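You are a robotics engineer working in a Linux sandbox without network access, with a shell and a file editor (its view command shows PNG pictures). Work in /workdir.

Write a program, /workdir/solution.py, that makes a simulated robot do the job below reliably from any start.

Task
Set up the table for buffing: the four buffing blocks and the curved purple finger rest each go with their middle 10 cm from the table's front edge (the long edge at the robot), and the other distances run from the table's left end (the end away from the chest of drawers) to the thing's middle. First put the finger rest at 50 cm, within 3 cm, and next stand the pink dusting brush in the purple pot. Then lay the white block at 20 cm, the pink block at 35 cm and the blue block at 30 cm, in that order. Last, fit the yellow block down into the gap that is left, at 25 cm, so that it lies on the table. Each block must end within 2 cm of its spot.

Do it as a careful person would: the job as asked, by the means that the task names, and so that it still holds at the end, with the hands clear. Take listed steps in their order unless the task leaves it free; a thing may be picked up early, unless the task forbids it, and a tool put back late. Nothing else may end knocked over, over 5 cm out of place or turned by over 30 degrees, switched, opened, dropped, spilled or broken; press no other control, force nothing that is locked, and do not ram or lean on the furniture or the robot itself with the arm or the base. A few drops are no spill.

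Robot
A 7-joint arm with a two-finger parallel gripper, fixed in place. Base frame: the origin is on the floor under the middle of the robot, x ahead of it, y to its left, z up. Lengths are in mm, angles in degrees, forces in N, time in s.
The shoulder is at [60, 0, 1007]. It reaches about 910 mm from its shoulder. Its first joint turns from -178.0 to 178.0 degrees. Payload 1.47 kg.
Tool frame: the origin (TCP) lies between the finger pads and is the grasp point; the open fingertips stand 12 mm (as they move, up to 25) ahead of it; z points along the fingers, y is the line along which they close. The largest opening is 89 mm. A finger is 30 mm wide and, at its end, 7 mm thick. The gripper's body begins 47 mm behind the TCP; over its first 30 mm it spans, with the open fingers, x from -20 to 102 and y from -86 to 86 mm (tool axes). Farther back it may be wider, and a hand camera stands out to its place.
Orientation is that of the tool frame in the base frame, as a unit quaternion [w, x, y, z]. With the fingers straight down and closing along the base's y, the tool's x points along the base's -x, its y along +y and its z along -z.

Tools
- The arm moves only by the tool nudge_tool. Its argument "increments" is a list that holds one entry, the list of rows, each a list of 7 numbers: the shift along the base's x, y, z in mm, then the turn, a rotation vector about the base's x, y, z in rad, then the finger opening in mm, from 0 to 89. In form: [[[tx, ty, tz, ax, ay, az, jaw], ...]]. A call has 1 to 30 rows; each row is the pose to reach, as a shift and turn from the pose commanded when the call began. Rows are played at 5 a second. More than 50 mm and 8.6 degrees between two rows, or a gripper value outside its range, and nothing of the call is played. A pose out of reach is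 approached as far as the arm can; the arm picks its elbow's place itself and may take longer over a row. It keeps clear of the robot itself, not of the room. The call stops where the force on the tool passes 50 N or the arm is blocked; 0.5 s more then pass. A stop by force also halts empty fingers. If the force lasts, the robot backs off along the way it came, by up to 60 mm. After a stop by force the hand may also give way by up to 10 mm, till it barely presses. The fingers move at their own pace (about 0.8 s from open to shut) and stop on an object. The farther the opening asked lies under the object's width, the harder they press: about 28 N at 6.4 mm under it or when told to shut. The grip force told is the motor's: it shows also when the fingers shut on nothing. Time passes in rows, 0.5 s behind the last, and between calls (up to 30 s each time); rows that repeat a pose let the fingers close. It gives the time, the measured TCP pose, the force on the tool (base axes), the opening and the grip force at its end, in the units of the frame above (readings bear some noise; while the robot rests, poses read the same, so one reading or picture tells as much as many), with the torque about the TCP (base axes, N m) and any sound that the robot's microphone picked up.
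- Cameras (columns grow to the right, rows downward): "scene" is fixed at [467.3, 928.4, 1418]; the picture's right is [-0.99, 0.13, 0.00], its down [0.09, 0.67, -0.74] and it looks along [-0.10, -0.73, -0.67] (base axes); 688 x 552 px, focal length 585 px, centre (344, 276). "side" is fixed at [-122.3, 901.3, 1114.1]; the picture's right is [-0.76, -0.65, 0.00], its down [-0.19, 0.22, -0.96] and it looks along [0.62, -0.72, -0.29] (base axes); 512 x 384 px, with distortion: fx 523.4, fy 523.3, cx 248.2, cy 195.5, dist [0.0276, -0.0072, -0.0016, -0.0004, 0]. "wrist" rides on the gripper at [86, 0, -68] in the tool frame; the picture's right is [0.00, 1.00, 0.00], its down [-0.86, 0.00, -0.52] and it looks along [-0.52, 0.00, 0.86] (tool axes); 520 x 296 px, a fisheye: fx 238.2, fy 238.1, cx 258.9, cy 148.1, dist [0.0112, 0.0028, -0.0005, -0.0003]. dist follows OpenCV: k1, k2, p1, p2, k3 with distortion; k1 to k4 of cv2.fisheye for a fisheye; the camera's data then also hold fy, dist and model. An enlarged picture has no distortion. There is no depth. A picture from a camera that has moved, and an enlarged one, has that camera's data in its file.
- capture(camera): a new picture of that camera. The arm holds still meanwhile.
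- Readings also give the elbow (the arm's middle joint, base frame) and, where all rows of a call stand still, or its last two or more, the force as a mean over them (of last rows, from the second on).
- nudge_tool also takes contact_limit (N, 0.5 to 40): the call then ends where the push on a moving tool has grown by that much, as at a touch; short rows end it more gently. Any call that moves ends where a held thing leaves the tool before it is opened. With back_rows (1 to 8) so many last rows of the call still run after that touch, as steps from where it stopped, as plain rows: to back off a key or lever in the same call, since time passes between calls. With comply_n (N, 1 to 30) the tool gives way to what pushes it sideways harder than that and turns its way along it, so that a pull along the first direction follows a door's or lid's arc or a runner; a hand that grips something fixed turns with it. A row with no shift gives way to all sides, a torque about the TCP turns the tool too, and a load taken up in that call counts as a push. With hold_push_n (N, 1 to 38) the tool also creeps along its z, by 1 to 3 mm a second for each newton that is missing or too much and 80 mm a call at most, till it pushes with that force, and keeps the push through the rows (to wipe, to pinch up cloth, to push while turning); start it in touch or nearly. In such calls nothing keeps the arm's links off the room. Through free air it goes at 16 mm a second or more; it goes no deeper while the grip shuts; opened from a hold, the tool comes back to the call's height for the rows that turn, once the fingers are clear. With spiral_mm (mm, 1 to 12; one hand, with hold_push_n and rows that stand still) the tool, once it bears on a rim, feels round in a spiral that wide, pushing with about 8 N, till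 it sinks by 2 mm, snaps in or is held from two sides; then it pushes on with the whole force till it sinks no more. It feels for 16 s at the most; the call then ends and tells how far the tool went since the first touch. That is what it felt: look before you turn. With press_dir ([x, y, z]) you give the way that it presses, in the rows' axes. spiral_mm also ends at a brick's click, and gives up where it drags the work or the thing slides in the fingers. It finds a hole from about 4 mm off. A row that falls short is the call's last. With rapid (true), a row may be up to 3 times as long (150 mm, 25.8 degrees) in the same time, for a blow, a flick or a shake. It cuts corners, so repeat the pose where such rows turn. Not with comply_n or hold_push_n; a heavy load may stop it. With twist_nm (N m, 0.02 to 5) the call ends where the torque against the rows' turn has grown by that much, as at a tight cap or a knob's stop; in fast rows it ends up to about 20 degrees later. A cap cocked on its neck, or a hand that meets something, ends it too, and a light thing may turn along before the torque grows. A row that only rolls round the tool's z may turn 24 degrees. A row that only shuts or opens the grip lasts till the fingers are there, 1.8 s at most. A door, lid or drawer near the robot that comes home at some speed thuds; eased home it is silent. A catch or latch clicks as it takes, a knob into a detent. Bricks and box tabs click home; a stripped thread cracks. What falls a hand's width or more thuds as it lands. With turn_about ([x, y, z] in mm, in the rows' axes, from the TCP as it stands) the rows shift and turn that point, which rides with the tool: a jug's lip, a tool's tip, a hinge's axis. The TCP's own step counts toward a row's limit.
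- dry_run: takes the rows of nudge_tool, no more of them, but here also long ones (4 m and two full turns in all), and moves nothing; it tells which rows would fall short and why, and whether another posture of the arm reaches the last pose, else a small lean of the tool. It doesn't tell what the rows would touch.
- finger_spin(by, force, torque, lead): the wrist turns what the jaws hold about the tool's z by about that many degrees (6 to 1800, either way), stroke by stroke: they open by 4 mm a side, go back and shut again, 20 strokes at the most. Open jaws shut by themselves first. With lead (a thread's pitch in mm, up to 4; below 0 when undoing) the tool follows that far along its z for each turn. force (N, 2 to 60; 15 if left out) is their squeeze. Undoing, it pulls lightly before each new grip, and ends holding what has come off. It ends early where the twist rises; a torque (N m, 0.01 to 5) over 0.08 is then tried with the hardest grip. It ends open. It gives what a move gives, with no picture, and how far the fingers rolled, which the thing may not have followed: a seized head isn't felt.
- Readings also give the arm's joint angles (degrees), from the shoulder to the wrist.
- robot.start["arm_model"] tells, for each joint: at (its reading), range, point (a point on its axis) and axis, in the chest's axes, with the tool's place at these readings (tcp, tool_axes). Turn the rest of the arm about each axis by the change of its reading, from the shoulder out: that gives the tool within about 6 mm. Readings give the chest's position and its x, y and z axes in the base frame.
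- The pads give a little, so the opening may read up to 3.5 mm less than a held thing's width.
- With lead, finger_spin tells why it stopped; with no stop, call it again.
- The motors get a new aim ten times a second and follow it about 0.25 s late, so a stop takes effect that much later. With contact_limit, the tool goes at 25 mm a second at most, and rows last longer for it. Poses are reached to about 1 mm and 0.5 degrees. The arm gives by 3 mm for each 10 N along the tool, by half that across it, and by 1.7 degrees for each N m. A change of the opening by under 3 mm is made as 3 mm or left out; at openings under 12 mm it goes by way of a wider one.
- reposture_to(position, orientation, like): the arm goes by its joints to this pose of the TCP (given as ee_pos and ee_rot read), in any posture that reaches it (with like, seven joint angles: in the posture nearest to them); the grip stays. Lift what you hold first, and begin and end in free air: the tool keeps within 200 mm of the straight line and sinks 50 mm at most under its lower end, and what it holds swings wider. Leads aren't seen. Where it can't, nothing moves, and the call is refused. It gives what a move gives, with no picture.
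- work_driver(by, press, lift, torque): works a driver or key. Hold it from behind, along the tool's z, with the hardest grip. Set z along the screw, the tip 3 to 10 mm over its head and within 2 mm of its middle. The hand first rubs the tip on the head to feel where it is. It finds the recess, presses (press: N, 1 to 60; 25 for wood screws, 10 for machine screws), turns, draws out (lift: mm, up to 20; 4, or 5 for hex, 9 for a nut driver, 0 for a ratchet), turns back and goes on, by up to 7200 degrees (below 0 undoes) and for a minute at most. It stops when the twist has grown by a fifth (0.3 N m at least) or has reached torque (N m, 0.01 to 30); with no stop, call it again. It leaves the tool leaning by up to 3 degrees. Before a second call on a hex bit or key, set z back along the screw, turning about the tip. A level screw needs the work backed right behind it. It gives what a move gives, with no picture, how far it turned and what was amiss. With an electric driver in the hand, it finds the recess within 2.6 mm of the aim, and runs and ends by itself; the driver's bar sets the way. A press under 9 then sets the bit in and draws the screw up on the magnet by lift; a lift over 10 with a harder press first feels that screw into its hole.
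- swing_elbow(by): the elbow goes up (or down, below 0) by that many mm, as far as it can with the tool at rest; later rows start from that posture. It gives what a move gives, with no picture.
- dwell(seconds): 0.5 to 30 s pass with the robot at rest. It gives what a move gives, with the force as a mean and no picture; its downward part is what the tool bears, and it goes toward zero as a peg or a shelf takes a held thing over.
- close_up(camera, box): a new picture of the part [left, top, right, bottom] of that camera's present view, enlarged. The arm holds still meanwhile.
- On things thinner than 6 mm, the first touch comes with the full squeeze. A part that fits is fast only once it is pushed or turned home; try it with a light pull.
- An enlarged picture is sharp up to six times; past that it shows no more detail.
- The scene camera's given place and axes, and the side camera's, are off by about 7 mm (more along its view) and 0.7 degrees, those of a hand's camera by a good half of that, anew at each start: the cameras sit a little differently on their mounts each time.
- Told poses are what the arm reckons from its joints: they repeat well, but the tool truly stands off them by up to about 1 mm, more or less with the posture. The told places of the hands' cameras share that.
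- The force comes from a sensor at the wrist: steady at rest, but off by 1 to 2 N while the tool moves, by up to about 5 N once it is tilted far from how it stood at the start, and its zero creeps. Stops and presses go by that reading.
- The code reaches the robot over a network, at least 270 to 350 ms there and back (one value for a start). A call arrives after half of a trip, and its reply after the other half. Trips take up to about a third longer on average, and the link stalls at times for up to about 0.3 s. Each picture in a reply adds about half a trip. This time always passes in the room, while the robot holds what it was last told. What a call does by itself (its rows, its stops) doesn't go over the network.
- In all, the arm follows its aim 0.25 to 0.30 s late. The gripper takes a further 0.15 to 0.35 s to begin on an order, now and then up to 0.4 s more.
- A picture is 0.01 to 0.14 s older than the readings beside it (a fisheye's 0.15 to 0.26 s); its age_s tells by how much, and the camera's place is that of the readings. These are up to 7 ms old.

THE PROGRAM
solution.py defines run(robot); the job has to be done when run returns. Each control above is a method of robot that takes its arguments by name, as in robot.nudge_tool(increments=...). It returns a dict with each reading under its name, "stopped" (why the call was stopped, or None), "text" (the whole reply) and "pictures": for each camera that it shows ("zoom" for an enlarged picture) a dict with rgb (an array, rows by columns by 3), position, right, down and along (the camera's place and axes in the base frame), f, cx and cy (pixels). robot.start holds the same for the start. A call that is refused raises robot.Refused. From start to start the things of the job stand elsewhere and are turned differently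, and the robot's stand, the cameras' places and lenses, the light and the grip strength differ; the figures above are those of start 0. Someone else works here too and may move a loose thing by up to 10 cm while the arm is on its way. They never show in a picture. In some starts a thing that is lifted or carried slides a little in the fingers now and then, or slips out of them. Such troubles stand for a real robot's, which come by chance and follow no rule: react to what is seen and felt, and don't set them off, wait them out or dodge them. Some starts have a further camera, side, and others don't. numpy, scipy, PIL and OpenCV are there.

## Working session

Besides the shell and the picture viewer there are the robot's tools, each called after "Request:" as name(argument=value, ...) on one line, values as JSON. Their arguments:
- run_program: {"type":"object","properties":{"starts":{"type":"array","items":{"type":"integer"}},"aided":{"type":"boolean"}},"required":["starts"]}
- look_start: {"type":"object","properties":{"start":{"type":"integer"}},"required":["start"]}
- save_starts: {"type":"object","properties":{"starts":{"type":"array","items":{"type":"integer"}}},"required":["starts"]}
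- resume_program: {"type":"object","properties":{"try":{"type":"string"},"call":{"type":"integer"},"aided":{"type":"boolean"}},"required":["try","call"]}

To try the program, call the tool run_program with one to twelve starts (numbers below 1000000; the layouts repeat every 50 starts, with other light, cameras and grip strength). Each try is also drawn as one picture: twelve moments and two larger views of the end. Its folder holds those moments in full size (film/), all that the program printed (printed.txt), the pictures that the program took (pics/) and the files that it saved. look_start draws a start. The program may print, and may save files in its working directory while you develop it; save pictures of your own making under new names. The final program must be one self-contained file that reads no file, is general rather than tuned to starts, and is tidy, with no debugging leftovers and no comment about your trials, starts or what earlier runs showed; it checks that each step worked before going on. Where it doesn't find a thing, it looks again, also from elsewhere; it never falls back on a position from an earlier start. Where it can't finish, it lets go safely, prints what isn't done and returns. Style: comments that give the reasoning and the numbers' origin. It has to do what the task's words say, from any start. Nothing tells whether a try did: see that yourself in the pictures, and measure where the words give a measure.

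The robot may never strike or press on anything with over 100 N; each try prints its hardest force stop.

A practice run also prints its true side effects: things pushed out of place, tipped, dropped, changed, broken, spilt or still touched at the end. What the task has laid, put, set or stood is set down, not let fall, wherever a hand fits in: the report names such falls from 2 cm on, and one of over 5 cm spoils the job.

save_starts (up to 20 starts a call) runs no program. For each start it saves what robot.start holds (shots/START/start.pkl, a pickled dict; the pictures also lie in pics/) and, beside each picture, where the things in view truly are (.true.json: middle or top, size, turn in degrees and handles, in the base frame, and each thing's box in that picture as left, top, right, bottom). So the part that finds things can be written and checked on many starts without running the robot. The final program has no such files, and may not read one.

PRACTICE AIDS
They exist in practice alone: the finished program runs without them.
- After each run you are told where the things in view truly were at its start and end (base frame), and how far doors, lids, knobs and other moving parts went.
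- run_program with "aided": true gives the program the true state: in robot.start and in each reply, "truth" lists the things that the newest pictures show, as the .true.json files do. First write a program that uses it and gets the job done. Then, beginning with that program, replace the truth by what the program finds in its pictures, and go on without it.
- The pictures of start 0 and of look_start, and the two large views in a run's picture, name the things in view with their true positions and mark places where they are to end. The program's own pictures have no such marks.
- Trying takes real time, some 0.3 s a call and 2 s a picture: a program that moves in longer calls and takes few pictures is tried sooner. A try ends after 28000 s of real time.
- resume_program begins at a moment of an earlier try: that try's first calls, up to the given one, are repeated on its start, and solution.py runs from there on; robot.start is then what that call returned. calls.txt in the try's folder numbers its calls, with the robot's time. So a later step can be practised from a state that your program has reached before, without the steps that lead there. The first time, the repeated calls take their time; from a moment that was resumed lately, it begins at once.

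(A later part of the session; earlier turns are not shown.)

Request:
run_program(starts=[334,337,338,339,340,341,342,344,345,346,347,348])

```text
start 334: the program ran to its end; ended at 398 s after 167 calls; force stops 0; side effects: none; picture: runs/019_start334/film.png
truly, at the start (base frame, mm): glitter finger rest middle [514.0, 87.0, 771.0], turned -74.0 degrees; table front strip top [325.0, 50.0, 760.0], turned -90.0 degrees; dusting brush middle [662.0, 452.0, 770.0], turned 83.0 degrees; brush pot middle [550.0, 380.0, 800.0], turned -90.0 degrees; buffing block middle [415.0, 610.0, 772.0], turned 0.0 degrees; buffing block middle [420.0, 176.0, 772.0], turned 0.0 degrees; buffing block middle [425.0, 421.0, 772.0], turned 0.0 degrees; buffing block middle [420.0, 522.0, 772.0], turned 0.0 degrees; lilac powder lid middle [575.0, 275.0, 788.0], turned -75.0 degrees; lilac powder jar middle [575.0, 275.0, 775.0], turned -75.0 degrees; desk lamp head middle [745.0, 207.0, 1230.0], turned to 0.0 degrees (shut -45.0, open 45.0); white powder lid middle [665.0, 285.0, 788.0], turned -65.0 degrees; dip base brush cap middle [660.0, 132.0, 809.0], turned -49.0 degrees; sanding bit middle [565.0, 491.0, 783.0], turned to 0.0 degrees (shut 0.0, open 360.0); dip base bottle middle [654.0, 132.0, 795.0], turned -49.0 degrees; white powder jar middle [665.0, 285.0, 775.0], turned -65.0 degrees
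truly, at the end (base frame, mm): glitter finger rest middle [286.0, 297.0, 771.0], turned -77.0 degrees; table front strip top [325.0, 50.0, 760.0], turned -90.0 degrees; dusting brush middle [542.0, 395.0, 823.0], turned -151.0 degrees; brush pot middle [550.0, 380.0, 800.0], turned -90.0 degrees; buffing block middle [288.0, 596.0, 772.0], turned 1.0 degrees; buffing block middle [290.0, 447.0, 772.0], turned 0.0 degrees; buffing block middle [288.0, 496.0, 772.0], turned 0.0 degrees; buffing block middle [289.0, 546.0, 772.0], turned 1.0 degrees; left table drawer middle [396.0, 450.0, 662.0], slid to 0.0 (shut 0.0, open 300.0); sanding bit middle [565.0, 491.0, 783.0], turned to 0.0 degrees (shut 0.0, open 360.0); drill switch middle [565.0, 582.0, 794.0], slid to -0.0 (shut 0.0, open 8.0); cordless nail drill middle [565.0, 570.0, 783.0], turned -90.0 degrees; drill cradle middle [565.0, 570.0, 771.0], turned -90.0 degrees; lilac powder lid middle [575.0, 275.0, 788.0], turned -75.0 degrees; lilac powder jar middle [575.0, 275.0, 775.0], turned -75.0 degrees; soak bowl middle [530.0, 725.0, 782.0], turned -90.0 degrees
truly, parts that move: desk lamp head turns from -45 (shut) to 45 (open) degrees: 0 at the start, 0 to 0 on the way, 0 at the end; sanding bit turns from 0 (shut) to 360 (open) degrees: 0 at the start, 0 to 0 on the way, 0 at the end; left table drawer slides from 0 (shut) to 300 (open) mm: 0 at the start, 0 to 0 on the way, 0 at the end; drill switch slides from 0 (shut) to 8 (open) mm: -0 at the start, -0 to -0 on the way, -0 at the end; dust collector switch turns from -12 (shut) to 12 (open) degrees: -12 at the start, -12 to -12 on the way, -12 at the end
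finger rest: it slipped in the fingers
yellow block: it slipped in the fingers
The table is set up.

start 337: the program ran to its end; ended at 357 s after 150 calls; force stops 0; side effects: none; picture: runs/019_start337/film.png
truly, at the start (base frame, mm): glitter finger rest middle [540.0, 160.0, 771.0], turned -50.0 degrees; table front strip top [325.0, 50.0, 760.0], turned -90.0 degrees; dusting brush middle [662.0, 452.0, 770.0], turned 83.0 degrees; brush pot middle [548.0, 390.0, 800.0], turned -110.0 degrees; buffing block middle [430.0, 596.0, 772.0], turned 0.0 degrees; buffing block middle [430.0, 210.0, 772.0], turned 0.0 degrees; buffing block middle [418.0, 407.0, 772.0], turned 0.0 degrees; buffing block middle [422.0, 482.0, 772.0], turned 0.0 degrees; lilac powder lid middle [575.0, 275.0, 788.0], turned -75.0 degrees; lilac powder jar middle [575.0, 275.0, 775.0], turned -75.0 degrees; sanding bit middle [565.0, 491.0, 783.0], turned to 0.0 degrees (shut 0.0, open 360.0); desk lamp head middle [745.0, 207.0, 1230.0], turned to 0.0 degrees (shut -45.0, open 45.0); white powder lid middle [665.0, 285.0, 788.0], turned -65.0 degrees; drill switch middle [565.0, 582.0, 794.0], slid to -0.0 (shut 0.0, open 8.0); cordless nail drill middle [565.0, 570.0, 783.0], turned -90.0 degrees
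truly, at the end (base frame, mm): glitter finger rest middle [291.0, 298.0, 771.0], turned -46.0 degrees; table front strip top [325.0, 50.0, 760.0], turned -90.0 degrees; dusting brush middle [535.0, 399.0, 823.0], turned 138.0 degrees; brush pot middle [548.0, 390.0, 800.0], turned -110.0 degrees; buffing block middle [289.0, 597.0, 772.0], turned 0.0 degrees; buffing block middle [291.0, 447.0, 772.0], turned 1.0 degrees; buffing block middle [290.0, 496.0, 772.0], turned 0.0 degrees; buffing block middle [290.0, 546.0, 772.0], turned 0.0 degrees; left table drawer middle [396.0, 450.0, 662.0], slid to 0.0 (shut 0.0, open 300.0); sanding bit middle [565.0, 491.0, 783.0], turned to 0.0 degrees (shut 0.0, open 360.0); drill switch middle [565.0, 582.0, 794.0], slid to -0.0 (shut 0.0, open 8.0); cordless nail drill middle [565.0, 570.0, 783.0], turned -90.0 degrees; drill cradle middle [565.0, 570.0, 771.0], turned -90.0 degrees; lilac powder lid middle [575.0, 275.0, 788.0], turned -75.0 degrees; lilac powder jar middle [575.0, 275.0, 775.0], turned -75.0 degrees; soak bowl middle [530.0, 725.0, 782.0], turned -90.0 degrees
truly, parts that move: sanding bit turns from 0 (shut) to 360 (open) degrees: 0 at the start, 0 to 0 on the way, 0 at the end; desk lamp head turns from -45 (shut) to 45 (open) degrees: 0 at the start, 0 to 0 on the way, 0 at the end; drill switch slides from 0 (shut) to 8 (open) mm: -0 at the start, -0 to -0 on the way, -0 at the end; left table drawer slides from 0 (shut) to 300 (open) mm: 0 at the start, 0 to 0 on the way, 0 at the end; dust collector switch turns from -12 (shut) to 12 (open) degrees: -12 at the start, -12 to -12 on the way, -12 at the end; collector fan turns from 0 (shut) to 360 (open) degrees: -0 at the start, -0 to -0 on the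 way, -0 at the end
The table is set up.

start 338: the program ran to its end; ended at 351 s after 141 calls; force stops 0; side effects: none; picture: runs/019_start338/film.png
truly, at the start (base frame, mm): glitter finger rest middle [575.0, 29.0, 771.0], turned 155.0 degrees; table front strip top [375.0, 0.0, 760.0], turned -90.0 degrees; dusting brush middle [712.0, 402.0, 770.0], turned 83.0 degrees; brush pot middle [559.0, 318.0, 800.0], turned -47.0 degrees; buffing block middle [466.0, 503.0, 772.0], turned 0.0 degrees; buffing block middle [480.0, 160.0, 772.0], turned 0.0 degrees; buffing block middle [449.0, 379.0, 772.0], turned 0.0 degrees; buffing block middle [470.0, 446.0, 772.0], turned 0.0 degrees; lilac powder lid middle [625.0, 225.0, 788.0], turned -75.0 degrees; lilac powder jar middle [625.0, 225.0, 775.0], turned -75.0 degrees
truly, at the end (base frame, mm): glitter finger rest middle [341.0, 249.0, 771.0], turned 158.0 degrees; table front strip top [375.0, 0.0, 760.0], turned -90.0 degrees; dusting brush middle [554.0, 334.0, 823.0], turned 104.0 degrees; brush pot middle [559.0, 318.0, 800.0], turned -47.0 degrees; buffing block middle [338.0, 549.0, 772.0], turned 0.0 degrees; buffing block middle [340.0, 398.0, 772.0], turned 0.0 degrees; buffing block middle [340.0, 448.0, 772.0], turned 0.0 degrees; buffing block middle [340.0, 498.0, 772.0], turned 0.0 degrees; left table drawer middle [446.0, 400.0, 662.0], slid to 0.0 (shut 0.0, open 300.0); sanding bit middle [615.0, 441.0, 783.0], turned to 0.0 degrees (shut 0.0, open 360.0); drill switch middle [615.0, 532.0, 794.0], slid to -0.0 (shut 0.0, open 8.0); cordless nail drill middle [615.0, 520.0, 783.0], turned -90.0 degrees; drill cradle middle [615.0, 520.0, 771.0], turned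 -90.0 degrees; lilac powder lid middle [625.0, 225.0, 788.0], turned -75.0 degrees; soak bowl middle [580.0, 675.0, 782.0], turned -90.0 degrees; lilac powder jar middle [625.0, 225.0, 775.0], turned -75.0 degrees
truly, parts that move: left table drawer slides from 0 (shut) to 300 (open) mm: 0 at the start, 0 to 0 on the way, 0 at the end; sanding bit turns from 0 (shut) to 360 (open) degrees: 0 at the start, 0 to 0 on the way, 0 at the end; drill switch slides from 0 (shut) to 8 (open) mm: -0 at the start, -0 to -0 on the way, -0 at the end; dust collector switch turns from -12 (shut) to 12 (open) degrees: -12 at the start, -12 to -12 on the way, -12 at the end
The table is set up.

start 339: the program ran to its end; ended at 369 s after 148 calls; force stops 0; side effects: none; picture: runs/019_start339/film.png
truly, at the start (base frame, mm): glitter finger rest middle [559.0, -12.0, 771.0], turned -54.0 degrees; table front strip top [375.0, 0.0, 760.0], turned -90.0 degrees; dusting brush middle [712.0, 402.0, 770.0], turned 83.0 degrees; brush pot middle [600.0, 330.0, 800.0], turned -90.0 degrees; buffing block middle [458.0, 598.0, 772.0], turned 0.0 degrees; buffing block middle [462.0, 80.0, 772.0], turned 0.0 degrees; buffing block middle [496.0, 353.0, 772.0], turned 0.0 degrees; buffing block middle [455.0, 440.0, 772.0], turned 0.0 degrees
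truly, at the end (base frame, mm): glitter finger rest middle [340.0, 248.0, 771.0], turned -52.0 degrees; table front strip top [375.0, 0.0, 760.0], turned -90.0 degrees; dusting brush middle [590.0, 342.0, 823.0], turned 124.0 degrees; brush pot middle [600.0, 330.0, 800.0], turned -89.0 degrees; buffing block middle [339.0, 547.0, 772.0], turned 0.0 degrees; buffing block middle [340.0, 397.0, 772.0], turned 1.0 degrees; buffing block middle [339.0, 448.0, 772.0], turned -180.0 degrees; buffing block middle [339.0, 497.0, 772.0], turned 1.0 degrees; left table drawer middle [446.0, 400.0, 662.0], slid to 0.0 (shut 0.0, open 300.0); sanding bit middle [615.0, 441.0, 783.0], turned to 0.0 degrees (shut 0.0, open 360.0); drill switch middle [615.0, 532.0, 794.0], slid to -0.0 (shut 0.0, open 8.0); cordless nail drill middle [615.0, 520.0, 783.0], turned -90.0 degrees; drill cradle middle [615.0, 520.0, 771.0], turned -90.0 degrees; lilac powder lid middle [625.0, 225.0, 788.0], turned -75.0 degrees; lilac powder jar middle [625.0, 225.0, 775.0], turned -75.0 degrees; soak bowl middle [580.0, 675.0, 782.0], turned -90.0 degrees
truly, parts that move: left table drawer slides from 0 (shut) to 300 (open) mm: 0 at the start, 0 to 0 on the way, 0 at the end; sanding bit turns from 0 (shut) to 360 (open) degrees: 0 at the start, 0 to 0 on the way, 0 at the end; drill switch slides from 0 (shut) to 8 (open) mm: -0 at the start, -0 to -0 on the way, -0 at the end; dust collector switch turns from -12 (shut) to 12 (open) degrees: -12 at the start, -12 to -12 on the way, -12 at the end
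The table is set up.

start 340: the program ran to its end; ended at 341 s after 145 calls; force stops 0; side effects: none; picture: runs/019_start340/film.png
truly, at the start (base frame, mm): glitter finger rest middle [542.0, 161.0, 771.0], turned 72.0 degrees; table front strip top [325.0, 100.0, 760.0], turned -90.0 degrees; dusting brush middle [662.0, 502.0, 770.0], turned 83.0 degrees; brush pot middle [550.0, 423.0, 800.0], turned -107.0 degrees; buffing block middle [431.0, 683.0, 772.0], turned 0.0 degrees; buffing block middle [421.0, 262.0, 772.0], turned 0.0 degrees; buffing block middle [431.0, 342.0, 772.0], turned 0.0 degrees; buffing block middle [421.0, 559.0, 772.0], turned 0.0 degrees; gold-stand nail tip middle [486.0, -116.0, 796.0], turned -28.0 degrees; emery board middle [330.0, -50.0, 762.0], turned -90.0 degrees; gold tip stand middle [485.0, -115.0, 777.0], turned -28.0 degrees; silver-stand nail tip middle [479.0, -175.0, 796.0], turned -10.0 degrees; matte top coat brush cap middle [658.0, 18.0, 808.0], turned -68.0 degrees; green-stand nail tip middle [561.0, -146.0, 796.0], turned -20.0 degrees; base coat gel brush cap middle [604.0, 48.0, 769.0], turned 15.0 degrees; top coat brush cap middle [659.0, 100.0, 809.0], turned -60.0 degrees
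truly, at the end (base frame, mm): glitter finger rest middle [293.0, 344.0, 771.0], turned 69.0 degrees; table front strip top [325.0, 100.0, 760.0], turned -90.0 degrees; dusting brush middle [538.0, 435.0, 823.0], turned 136.0 degrees; brush pot middle [550.0, 423.0, 800.0], turned -107.0 degrees; buffing block middle [289.0, 644.0, 772.0], turned 0.0 degrees; buffing block middle [292.0, 494.0, 772.0], turned 0.0 degrees; buffing block middle [290.0, 544.0, 772.0], turned 0.0 degrees; buffing block middle [289.0, 594.0, 772.0], turned 0.0 degrees; sanding bit middle [565.0, 541.0, 783.0], turned to 0.0 degrees (shut 0.0, open 360.0); drill switch middle [565.0, 632.0, 794.0], slid to -0.0 (shut 0.0, open 8.0); cordless nail drill middle [565.0, 620.0, 783.0], turned -90.0 degrees; drill cradle middle [565.0, 620.0, 771.0], turned -90.0 degrees; lilac powder lid middle [575.0, 325.0, 788.0], turned -75.0 degrees; lilac powder jar middle [575.0, 325.0, 775.0], turned -75.0 degrees; soak bowl middle [530.0, 775.0, 782.0], turned -90.0 degrees
truly, parts that move: sanding bit turns from 0 (shut) to 360 (open) degrees: 0 at the start, 0 to 0 on the way, 0 at the end; drill switch slides from 0 (shut) to 8 (open) mm: -0 at the start, -0 to -0 on the way, -0 at the end; dust collector switch turns from -12 (shut) to 12 (open) degrees: -12 at the start, -12 to -12 on the way, -12 at the end
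The table is set up.

start 341: the program ran to its end; ended at 386 s after 153 calls; force stops 0; side effects: none; picture: runs/019_start341/film.png
truly, at the start (base frame, mm): glitter finger rest middle [554.0, 93.0, 771.0], turned -159.0 degrees; table front strip top [325.0, 50.0, 760.0], turned -90.0 degrees; dusting brush middle [662.0, 452.0, 770.0], turned 83.0 degrees; brush pot middle [521.0, 369.0, 800.0], turned 94.0 degrees; buffing block middle [431.0, 627.0, 772.0], turned 0.0 degrees; buffing block middle [444.0, 153.0, 772.0], turned 0.0 degrees; buffing block middle [432.0, 269.0, 772.0], turned 0.0 degrees; buffing block middle [397.0, 465.0, 772.0], turned 0.0 degrees; top coat brush cap middle [659.0, 50.0, 809.0], turned -60.0 degrees; dip base brush cap middle [660.0, 132.0, 809.0], turned -49.0 degrees; matte top coat brush cap middle [658.0, -32.0, 808.0], turned -68.0 degrees; activator brush cap middle [683.0, 90.0, 809.0], turned -96.0 degrees; top coat bottle middle [653.0, 50.0, 795.0], turned -60.0 degrees; base coat gel brush cap middle [604.0, -2.0, 769.0], turned 15.0 degrees; dip base bottle middle [654.0, 132.0, 795.0], turned -49.0 degrees; desk lamp head middle [745.0, 207.0, 1230.0], turned to 0.0 degrees (shut -45.0, open 45.0)
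truly, at the end (base frame, mm): glitter finger rest middle [291.0, 296.0, 771.0], turned -160.0 degrees; table front strip top [325.0, 50.0, 760.0], turned -90.0 degrees; dusting brush middle [507.0, 378.0, 823.0], turned 139.0 degrees; brush pot middle [521.0, 369.0, 800.0], turned 94.0 degrees; buffing block middle [291.0, 596.0, 772.0], turned 0.0 degrees; buffing block middle [291.0, 445.0, 772.0], turned 0.0 degrees; buffing block middle [291.0, 495.0, 772.0], turned 0.0 degrees; buffing block middle [290.0, 546.0, 772.0], turned 0.0 degrees; left table drawer middle [396.0, 450.0, 662.0], slid to 0.0 (shut 0.0, open 300.0); sanding bit middle [565.0, 491.0, 783.0], turned to 0.0 degrees (shut 0.0, open 360.0); drill switch middle [565.0, 582.0, 794.0], slid to -0.0 (shut 0.0, open 8.0); cordless nail drill middle [565.0, 570.0, 783.0], turned -90.0 degrees; drill cradle middle [565.0, 570.0, 771.0], turned -90.0 degrees; lilac powder lid middle [575.0, 275.0, 788.0], turned -75.0 degrees; lilac powder jar middle [575.0, 275.0, 775.0], turned -75.0 degrees; soak bowl middle [530.0, 725.0, 782.0], turned -90.0 degrees
truly, parts that move: desk lamp head turns from -45 (shut) to 45 (open) degrees: 0 at the start, 0 to 0 on the way, 0 at the end; sanding bit turns from 0 (shut) to 360 (open) degrees: 0 at the start, 0 to 0 on the way, 0 at the end; left table drawer slides from 0 (shut) to 300 (open) mm: 0 at the start, 0 to 0 on the way, 0 at the end; drill switch slides from 0 (shut) to 8 (open) mm: -0 at the start, -0 to -0 on the way, -0 at the end; dust collector switch turns from -12 (shut) to 12 (open) degrees: -12 at the start, -12 to -12 on the way, -12 at the end
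brush: it slipped in the fingers
The table is set up.

start 342: the program ran to its end; ended at 362 s after 145 calls; force stops 0; side effects: none; picture: runs/019_start342/film.png
truly, at the start (base frame, mm): glitter finger rest middle [537.0, 113.0, 771.0], turned -132.0 degrees; table front strip top [325.0, 50.0, 760.0], turned -90.0 degrees; dusting brush middle [662.0, 452.0, 770.0], turned 83.0 degrees; brush pot middle [550.0, 380.0, 800.0], turned -90.0 degrees; buffing block middle [415.0, 587.0, 772.0], turned 0.0 degrees; buffing block middle [391.0, 213.0, 772.0], turned 0.0 degrees; buffing block middle [401.0, 419.0, 772.0], turned 0.0 degrees; buffing block middle [405.0, 490.0, 772.0], turned 0.0 degrees
truly, at the end (base frame, mm): glitter finger rest middle [291.0, 295.0, 771.0], turned 147.0 degrees; table front strip top [325.0, 50.0, 760.0], turned -90.0 degrees; dusting brush middle [536.0, 391.0, 823.0], turned 158.0 degrees; brush pot middle [549.0, 380.0, 800.0], turned -89.0 degrees; buffing block middle [289.0, 596.0, 772.0], turned 0.0 degrees; buffing block middle [291.0, 445.0, 772.0], turned 0.0 degrees; buffing block middle [290.0, 495.0, 772.0], turned 0.0 degrees; buffing block middle [289.0, 545.0, 772.0], turned 0.0 degrees; sanding bit middle [565.0, 491.0, 783.0], turned to 0.0 degrees (shut 0.0, open 360.0); drill switch middle [565.0, 582.0, 794.0], slid to -0.0 (shut 0.0, open 8.0); cordless nail drill middle [565.0, 570.0, 783.0], turned -90.0 degrees; drill cradle middle [565.0, 570.0, 771.0], turned -90.0 degrees; lilac powder lid middle [575.0, 275.0, 788.0], turned -75.0 degrees; lilac powder jar middle [575.0, 275.0, 775.0], turned -75.0 degrees; soak bowl middle [530.0, 725.0, 782.0], turned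 -90.0 degrees
truly, parts that move: sanding bit turns from 0 (shut) to 360 (open) degrees: 0 at the start, 0 to 0 on the way, 0 at the end; drill switch slides from 0 (shut) to 8 (open) mm: -0 at the start, -0 to -0 on the way, -0 at the end; dust collector switch turns from -12 (shut) to 12 (open) degrees: -12 at the start, -12 to -12 on the way, -12 at the end; collector fan turns from 0 (shut) to 360 (open) degrees: -0 at the start, -0 to -0 on the way, -0 at the end
The table is set up.

start 344: the program ran to its end; ended at 359 s after 150 calls; force stops 0; side effects: none; picture: runs/019_start344/film.png
truly, at the start (base frame, mm): glitter finger rest middle [516.0, 128.0, 771.0], turned 8.0 degrees; table front strip top [325.0, 50.0, 760.0], turned -90.0 degrees; dusting brush middle [662.0, 452.0, 770.0], turned 83.0 degrees; brush pot middle [585.0, 381.0, 800.0], turned 23.0 degrees; buffing block middle [415.0, 666.0, 772.0], turned 0.0 degrees; buffing block middle [396.0, 248.0, 772.0], turned 0.0 degrees; buffing block middle [403.0, 383.0, 772.0], turned 0.0 degrees; buffing block middle [419.0, 508.0, 772.0], turned 0.0 degrees
truly, at the end (base frame, mm): glitter finger rest middle [291.0, 294.0, 771.0], turned 7.0 degrees; table front strip top [325.0, 50.0, 760.0], turned -90.0 degrees; dusting brush middle [581.0, 396.0, 823.0], turned 81.0 degrees; brush pot middle [585.0, 381.0, 800.0], turned 23.0 degrees; buffing block middle [289.0, 595.0, 772.0], turned 0.0 degrees; buffing block middle [290.0, 445.0, 772.0], turned 0.0 degrees; buffing block middle [289.0, 496.0, 772.0], turned 0.0 degrees; buffing block middle [291.0, 546.0, 772.0], turned 0.0 degrees; sanding bit middle [565.0, 491.0, 783.0], turned to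 0.0 degrees (shut 0.0, open 360.0); drill switch middle [565.0, 582.0, 794.0], slid to -0.0 (shut 0.0, open 8.0); cordless nail drill middle [565.0, 570.0, 783.0], turned -90.0 degrees; drill cradle middle [565.0, 570.0, 771.0], turned -90.0 degrees; lilac powder lid middle [575.0, 275.0, 788.0], turned -75.0 degrees; lilac powder jar middle [575.0, 275.0, 775.0], turned -75.0 degrees; soak bowl middle [530.0, 725.0, 782.0], turned -90.0 degrees
truly, parts that move: left table drawer slides from 0 (shut) to 300 (open) mm: 0 at the start, 0 to 0 on the way, 0 at the end; sanding bit turns from 0 (shut) to 360 (open) degrees: 0 at the start, 0 to 0 on the way, 0 at the end; drill switch slides from 0 (shut) to 8 (open) mm: -0 at the start, -0 to -0 on the way, -0 at the end; dust collector switch turns from -12 (shut) to 12 (open) degrees: -12 at the start, -12 to -12 on the way, -12 at the end; collector fan turns from 0 (shut) to 360 (open) degrees: -0 at the start, -0 to -0 on the way, -0 at the end
finger rest: it slipped in the fingers
The table is set up.

start 345: the program ran to its end; ended at 335 s after 139 calls; force stops 0; side effects: none; picture: runs/019_start345/film.png
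truly, at the start (base frame, mm): glitter finger rest middle [541.0, 55.0, 771.0], turned -89.0 degrees; table front strip top [325.0, 0.0, 760.0], turned -90.0 degrees; dusting brush middle [662.0, 402.0, 770.0], turned 83.0 degrees; brush pot middle [550.0, 330.0, 800.0], turned -90.0 degrees; buffing block middle [408.0, 611.0, 772.0], turned 0.0 degrees; buffing block middle [397.0, 193.0, 772.0], turned 0.0 degrees; buffing block middle [385.0, 325.0, 772.0], turned 0.0 degrees; buffing block middle [405.0, 440.0, 772.0], turned 0.0 degrees; lilac powder lid middle [575.0, 225.0, 788.0], turned -75.0 degrees; lilac powder jar middle [575.0, 225.0, 775.0], turned -75.0 degrees; sanding bit middle [565.0, 441.0, 783.0], turned to 0.0 degrees (shut 0.0, open 360.0); white powder lid middle [665.0, 235.0, 788.0], turned -65.0 degrees; drill switch middle [565.0, 532.0, 794.0], slid to -0.0 (shut 0.0, open 8.0); cordless nail drill middle [565.0, 520.0, 783.0], turned -90.0 degrees; white powder jar middle [665.0, 235.0, 775.0], turned -65.0 degrees
truly, at the end (base frame, mm): glitter finger rest middle [289.0, 246.0, 771.0], turned -86.0 degrees; table front strip top [325.0, 0.0, 760.0], turned -90.0 degrees; dusting brush middle [542.0, 345.0, 823.0], turned 97.0 degrees; brush pot middle [550.0, 330.0, 800.0], turned -90.0 degrees; buffing block middle [288.0, 546.0, 772.0], turned 0.0 degrees; buffing block middle [289.0, 396.0, 772.0], turned 0.0 degrees; buffing block middle [290.0, 446.0, 772.0], turned 0.0 degrees; buffing block middle [289.0, 495.0, 772.0], turned 0.0 degrees; left table drawer middle [396.0, 400.0, 662.0], slid to 0.0 (shut 0.0, open 300.0); sanding bit middle [565.0, 441.0, 783.0], turned to 0.0 degrees (shut 0.0, open 360.0); drill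 switch middle [565.0, 532.0, 794.0], slid to -0.0 (shut 0.0, open 8.0); cordless nail drill middle [565.0, 520.0, 783.0], turned -90.0 degrees; drill cradle middle [565.0, 520.0, 771.0], turned -90.0 degrees; lilac powder lid middle [575.0, 225.0, 788.0], turned -75.0 degrees; lilac powder jar middle [575.0, 225.0, 775.0], turned -75.0 degrees; soak bowl middle [530.0, 675.0, 782.0], turned -90.0 degrees
truly, parts that move: sanding bit turns from 0 (shut) to 360 (open) degrees: 0 at the start, 0 to 0 on the way, 0 at the end; drill switch slides from 0 (shut) to 8 (open) mm: -0 at the start, -0 to -0 on the way, -0 at the end; left table drawer slides from 0 (shut) to 300 (open) mm: 0 at the start, 0 to 0 on the way, 0 at the end; dust collector switch turns from -12 (shut) to 12 (open) degrees: -12 at the start, -12 to -12 on the way, -12 at the end
The table is set up.

start 346: the program ran to its end; ended at 372 s after 157 calls; force stops 0; side effects: none; picture: runs/019_start346/film.png
truly, at the start (base frame, mm): glitter finger rest middle [520.0, 18.0, 771.0], turned 93.0 degrees; table front strip top [325.0, 0.0, 760.0], turned -90.0 degrees; dusting brush middle [662.0, 402.0, 770.0], turned 83.0 degrees; brush pot middle [527.0, 351.0, 800.0], turned 82.0 degrees; buffing block middle [430.0, 560.0, 772.0], turned 0.0 degrees; buffing block middle [430.0, 160.0, 772.0], turned 0.0 degrees; buffing block middle [413.0, 365.0, 772.0], turned 0.0 degrees; buffing block middle [405.0, 440.0, 772.0], turned 0.0 degrees
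truly, at the end (base frame, mm): glitter finger rest middle [297.0, 240.0, 771.0], turned 90.0 degrees; table front strip top [325.0, 0.0, 760.0], turned -90.0 degrees; dusting brush middle [511.0, 355.0, 823.0], turned 177.0 degrees; brush pot middle [527.0, 351.0, 800.0], turned 82.0 degrees; buffing block middle [289.0, 544.0, 772.0], turned 0.0 degrees; buffing block middle [292.0, 393.0, 772.0], turned 1.0 degrees; buffing block middle [288.0, 444.0, 772.0], turned 1.0 degrees; buffing block middle [291.0, 494.0, 772.0], turned 1.0 degrees; left table drawer middle [396.0, 400.0, 662.0], slid to 0.0 (shut 0.0, open 300.0); sanding bit middle [565.0, 441.0, 783.0], turned to 0.0 degrees (shut 0.0, open 360.0); drill switch middle [565.0, 532.0, 794.0], slid to -0.0 (shut 0.0, open 8.0); cordless nail drill middle [565.0, 520.0, 783.0], turned -90.0 degrees; drill cradle middle [565.0, 520.0, 771.0], turned -90.0 degrees; lilac powder lid middle [575.0, 225.0, 788.0], turned -75.0 degrees; lilac powder jar middle [575.0, 225.0, 775.0], turned -75.0 degrees; soak bowl middle [530.0, 675.0, 782.0], turned -90.0 degrees
truly, parts that move: left table drawer slides from 0 (shut) to 300 (open) mm: 0 at the start, 0 to 0 on the way, 0 at the end; sanding bit turns from 0 (shut) to 360 (open) degrees: 0 at the start, 0 to 0 on the way, 0 at the end; drill switch slides from 0 (shut) to 8 (open) mm: -0 at the start, -0 to -0 on the way, -0 at the end; dust collector switch turns from -12 (shut) to 12 (open) degrees: -12 at the start, -12 to -12 on the way, -12 at the end
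finger rest: it slipped in the fingers
The table is set up.

start 347: the program ran to its end; ended at 325 s after 138 calls; force stops 0; side effects: none; picture: runs/019_start347/film.png
truly, at the start (base frame, mm): glitter finger rest middle [586.0, 145.0, 771.0], turned -78.0 degrees; table front strip top [375.0, 50.0, 760.0], turned -90.0 degrees; dusting brush middle [712.0, 452.0, 770.0], turned 83.0 degrees; brush pot middle [607.0, 359.0, 800.0], turned -157.0 degrees; buffing block middle [472.0, 593.0, 772.0], turned 0.0 degrees; buffing block middle [477.0, 196.0, 772.0], turned 0.0 degrees; buffing block middle [475.0, 327.0, 772.0], turned 0.0 degrees; buffing block middle [455.0, 477.0, 772.0], turned 0.0 degrees; sanding bit middle [615.0, 491.0, 783.0], turned to 0.0 degrees (shut 0.0, open 360.0); lilac powder lid middle [625.0, 275.0, 788.0], turned -75.0 degrees
truly, at the end (base frame, mm): glitter finger rest middle [340.0, 295.0, 771.0], turned -79.0 degrees; table front strip top [375.0, 50.0, 760.0], turned -90.0 degrees; dusting brush middle [598.0, 373.0, 823.0], turned 117.0 degrees; brush pot middle [607.0, 359.0, 800.0], turned -157.0 degrees; buffing block middle [338.0, 596.0, 772.0], turned 0.0 degrees; buffing block middle [340.0, 446.0, 772.0], turned 0.0 degrees; buffing block middle [338.0, 496.0, 772.0], turned 0.0 degrees; buffing block middle [339.0, 546.0, 772.0], turned 0.0 degrees; sanding bit middle [615.0, 491.0, 783.0], turned to 0.0 degrees (shut 0.0, open 360.0); drill switch middle [615.0, 582.0, 794.0], slid to -0.0 (shut 0.0, open 8.0); cordless nail drill middle [615.0, 570.0, 783.0], turned -90.0 degrees; drill cradle middle [615.0, 570.0, 771.0], turned -90.0 degrees; lilac powder lid middle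 [625.0, 275.0, 788.0], turned -75.0 degrees; lilac powder jar middle [625.0, 275.0, 775.0], turned -75.0 degrees; soak bowl middle [580.0, 725.0, 782.0], turned -90.0 degrees
truly, parts that move: sanding bit turns from 0 (shut) to 360 (open) degrees: 0 at the start, 0 to 0 on the way, 0 at the end; drill switch slides from 0 (shut) to 8 (open) mm: -0 at the start, -0 to -0 on the way, -0 at the end; dust collector switch turns from -12 (shut) to 12 (open) degrees: -12 at the start, -12 to -12 on the way, -12 at the end
The table is set up.

start 348: the program ran to its end; ended at 373 s after 156 calls; force stops 0; side effects: none; picture: runs/019_start348/film.png
truly, at the start (base frame, mm): glitter finger rest middle [543.0, 71.0, 771.0], turned -173.0 degrees; table front strip top [325.0, 0.0, 760.0], turned -90.0 degrees; dusting brush middle [662.0, 402.0, 770.0], turned 83.0 degrees; brush pot middle [553.0, 316.0, 800.0], turned -116.0 degrees; buffing block middle [422.0, 597.0, 772.0], turned 0.0 degrees; buffing block middle [417.0, 151.0, 772.0], turned 0.0 degrees; buffing block middle [447.0, 362.0, 772.0], turned 0.0 degrees; buffing block middle [405.0, 440.0, 772.0], turned 0.0 degrees; sanding bit middle [565.0, 441.0, 783.0], turned to 0.0 degrees (shut 0.0, open 360.0); drill switch middle [565.0, 532.0, 794.0], slid to -0.0 (shut 0.0, open 8.0); lilac powder lid middle [575.0, 225.0, 788.0], turned -75.0 degrees; cordless nail drill middle [565.0, 520.0, 783.0], turned -90.0 degrees; drill cradle middle [565.0, 520.0, 771.0], turned -90.0 degrees; lilac powder jar middle [575.0, 225.0, 775.0], turned -75.0 degrees; left table drawer middle [396.0, 400.0, 662.0], slid to 0.0 (shut 0.0, open 300.0); white powder lid middle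 [665.0, 235.0, 788.0], turned -65.0 degrees
truly, at the end (base frame, mm): glitter finger rest middle [291.0, 248.0, 771.0], turned -150.0 degrees; table front strip top [325.0, 0.0, 760.0], turned -90.0 degrees; dusting brush middle [561.0, 301.0, 823.0], turned -69.0 degrees; brush pot middle [553.0, 316.0, 800.0], turned -116.0 degrees; buffing block middle [291.0, 547.0, 772.0], turned 0.0 degrees; buffing block middle [291.0, 397.0, 772.0], turned 0.0 degrees; buffing block middle [292.0, 447.0, 772.0], turned 0.0 degrees; buffing block middle [291.0, 496.0, 772.0], turned 0.0 degrees; left table drawer middle [396.0, 400.0, 662.0], slid to 0.0 (shut 0.0, open 300.0); sanding bit middle [565.0, 441.0, 783.0], turned to 0.0 degrees (shut 0.0, open 360.0); drill switch middle [565.0, 532.0, 794.0], slid to -0.0 (shut 0.0, open 8.0); cordless nail drill middle [565.0, 520.0, 783.0], turned -90.0 degrees; drill cradle middle [565.0, 520.0, 771.0], turned -90.0 degrees; lilac powder lid middle [575.0, 225.0, 788.0], turned -75.0 degrees; lilac powder jar middle [575.0, 225.0, 775.0], turned -75.0 degrees; soak bowl middle [530.0, 675.0, 782.0], turned -90.0 degrees
truly, parts that move: sanding bit turns from 0 (shut) to 360 (open) degrees: 0 at the start, 0 to 0 on the way, 0 at the end; drill switch slides from 0 (shut) to 8 (open) mm: -0 at the start, -0 to -0 on the way, -0 at the end; left table drawer slides from 0 (shut) to 300 (open) mm: 0 at the start, 0 to 0 on the way, 0 at the end; dust collector switch turns from -12 (shut) to 12 (open) degrees: -12 at the start, -12 to -12 on the way, -12 at the end
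The table is set up.
```

View /workdir/runs/019_start346/film.png

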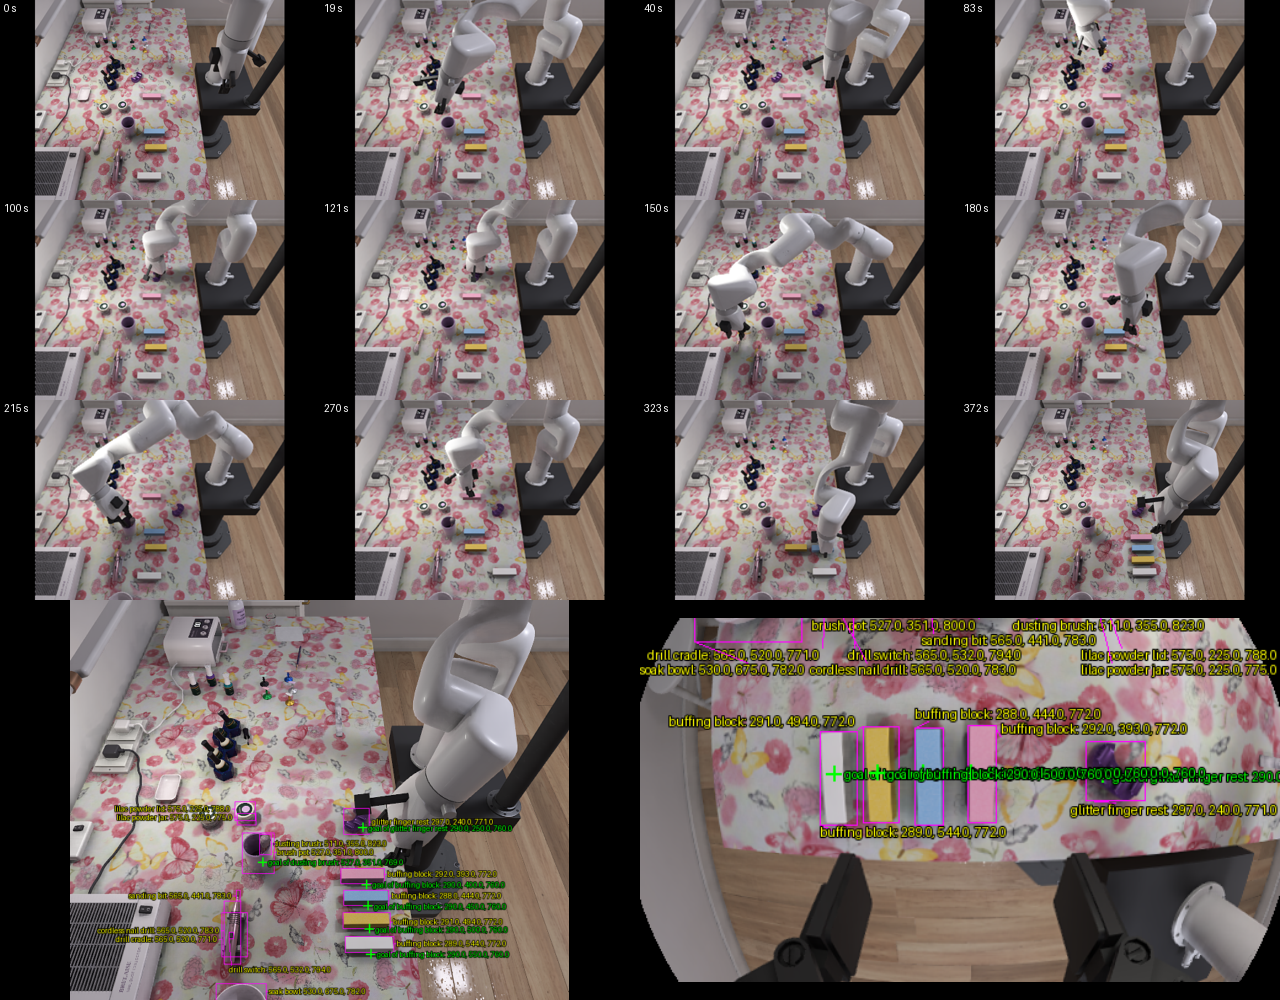

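```bash
cd /workdir
ls runs/019_start346
```

```text
calls.txt
film
film.png
pics
printed.txt
solution.py
```

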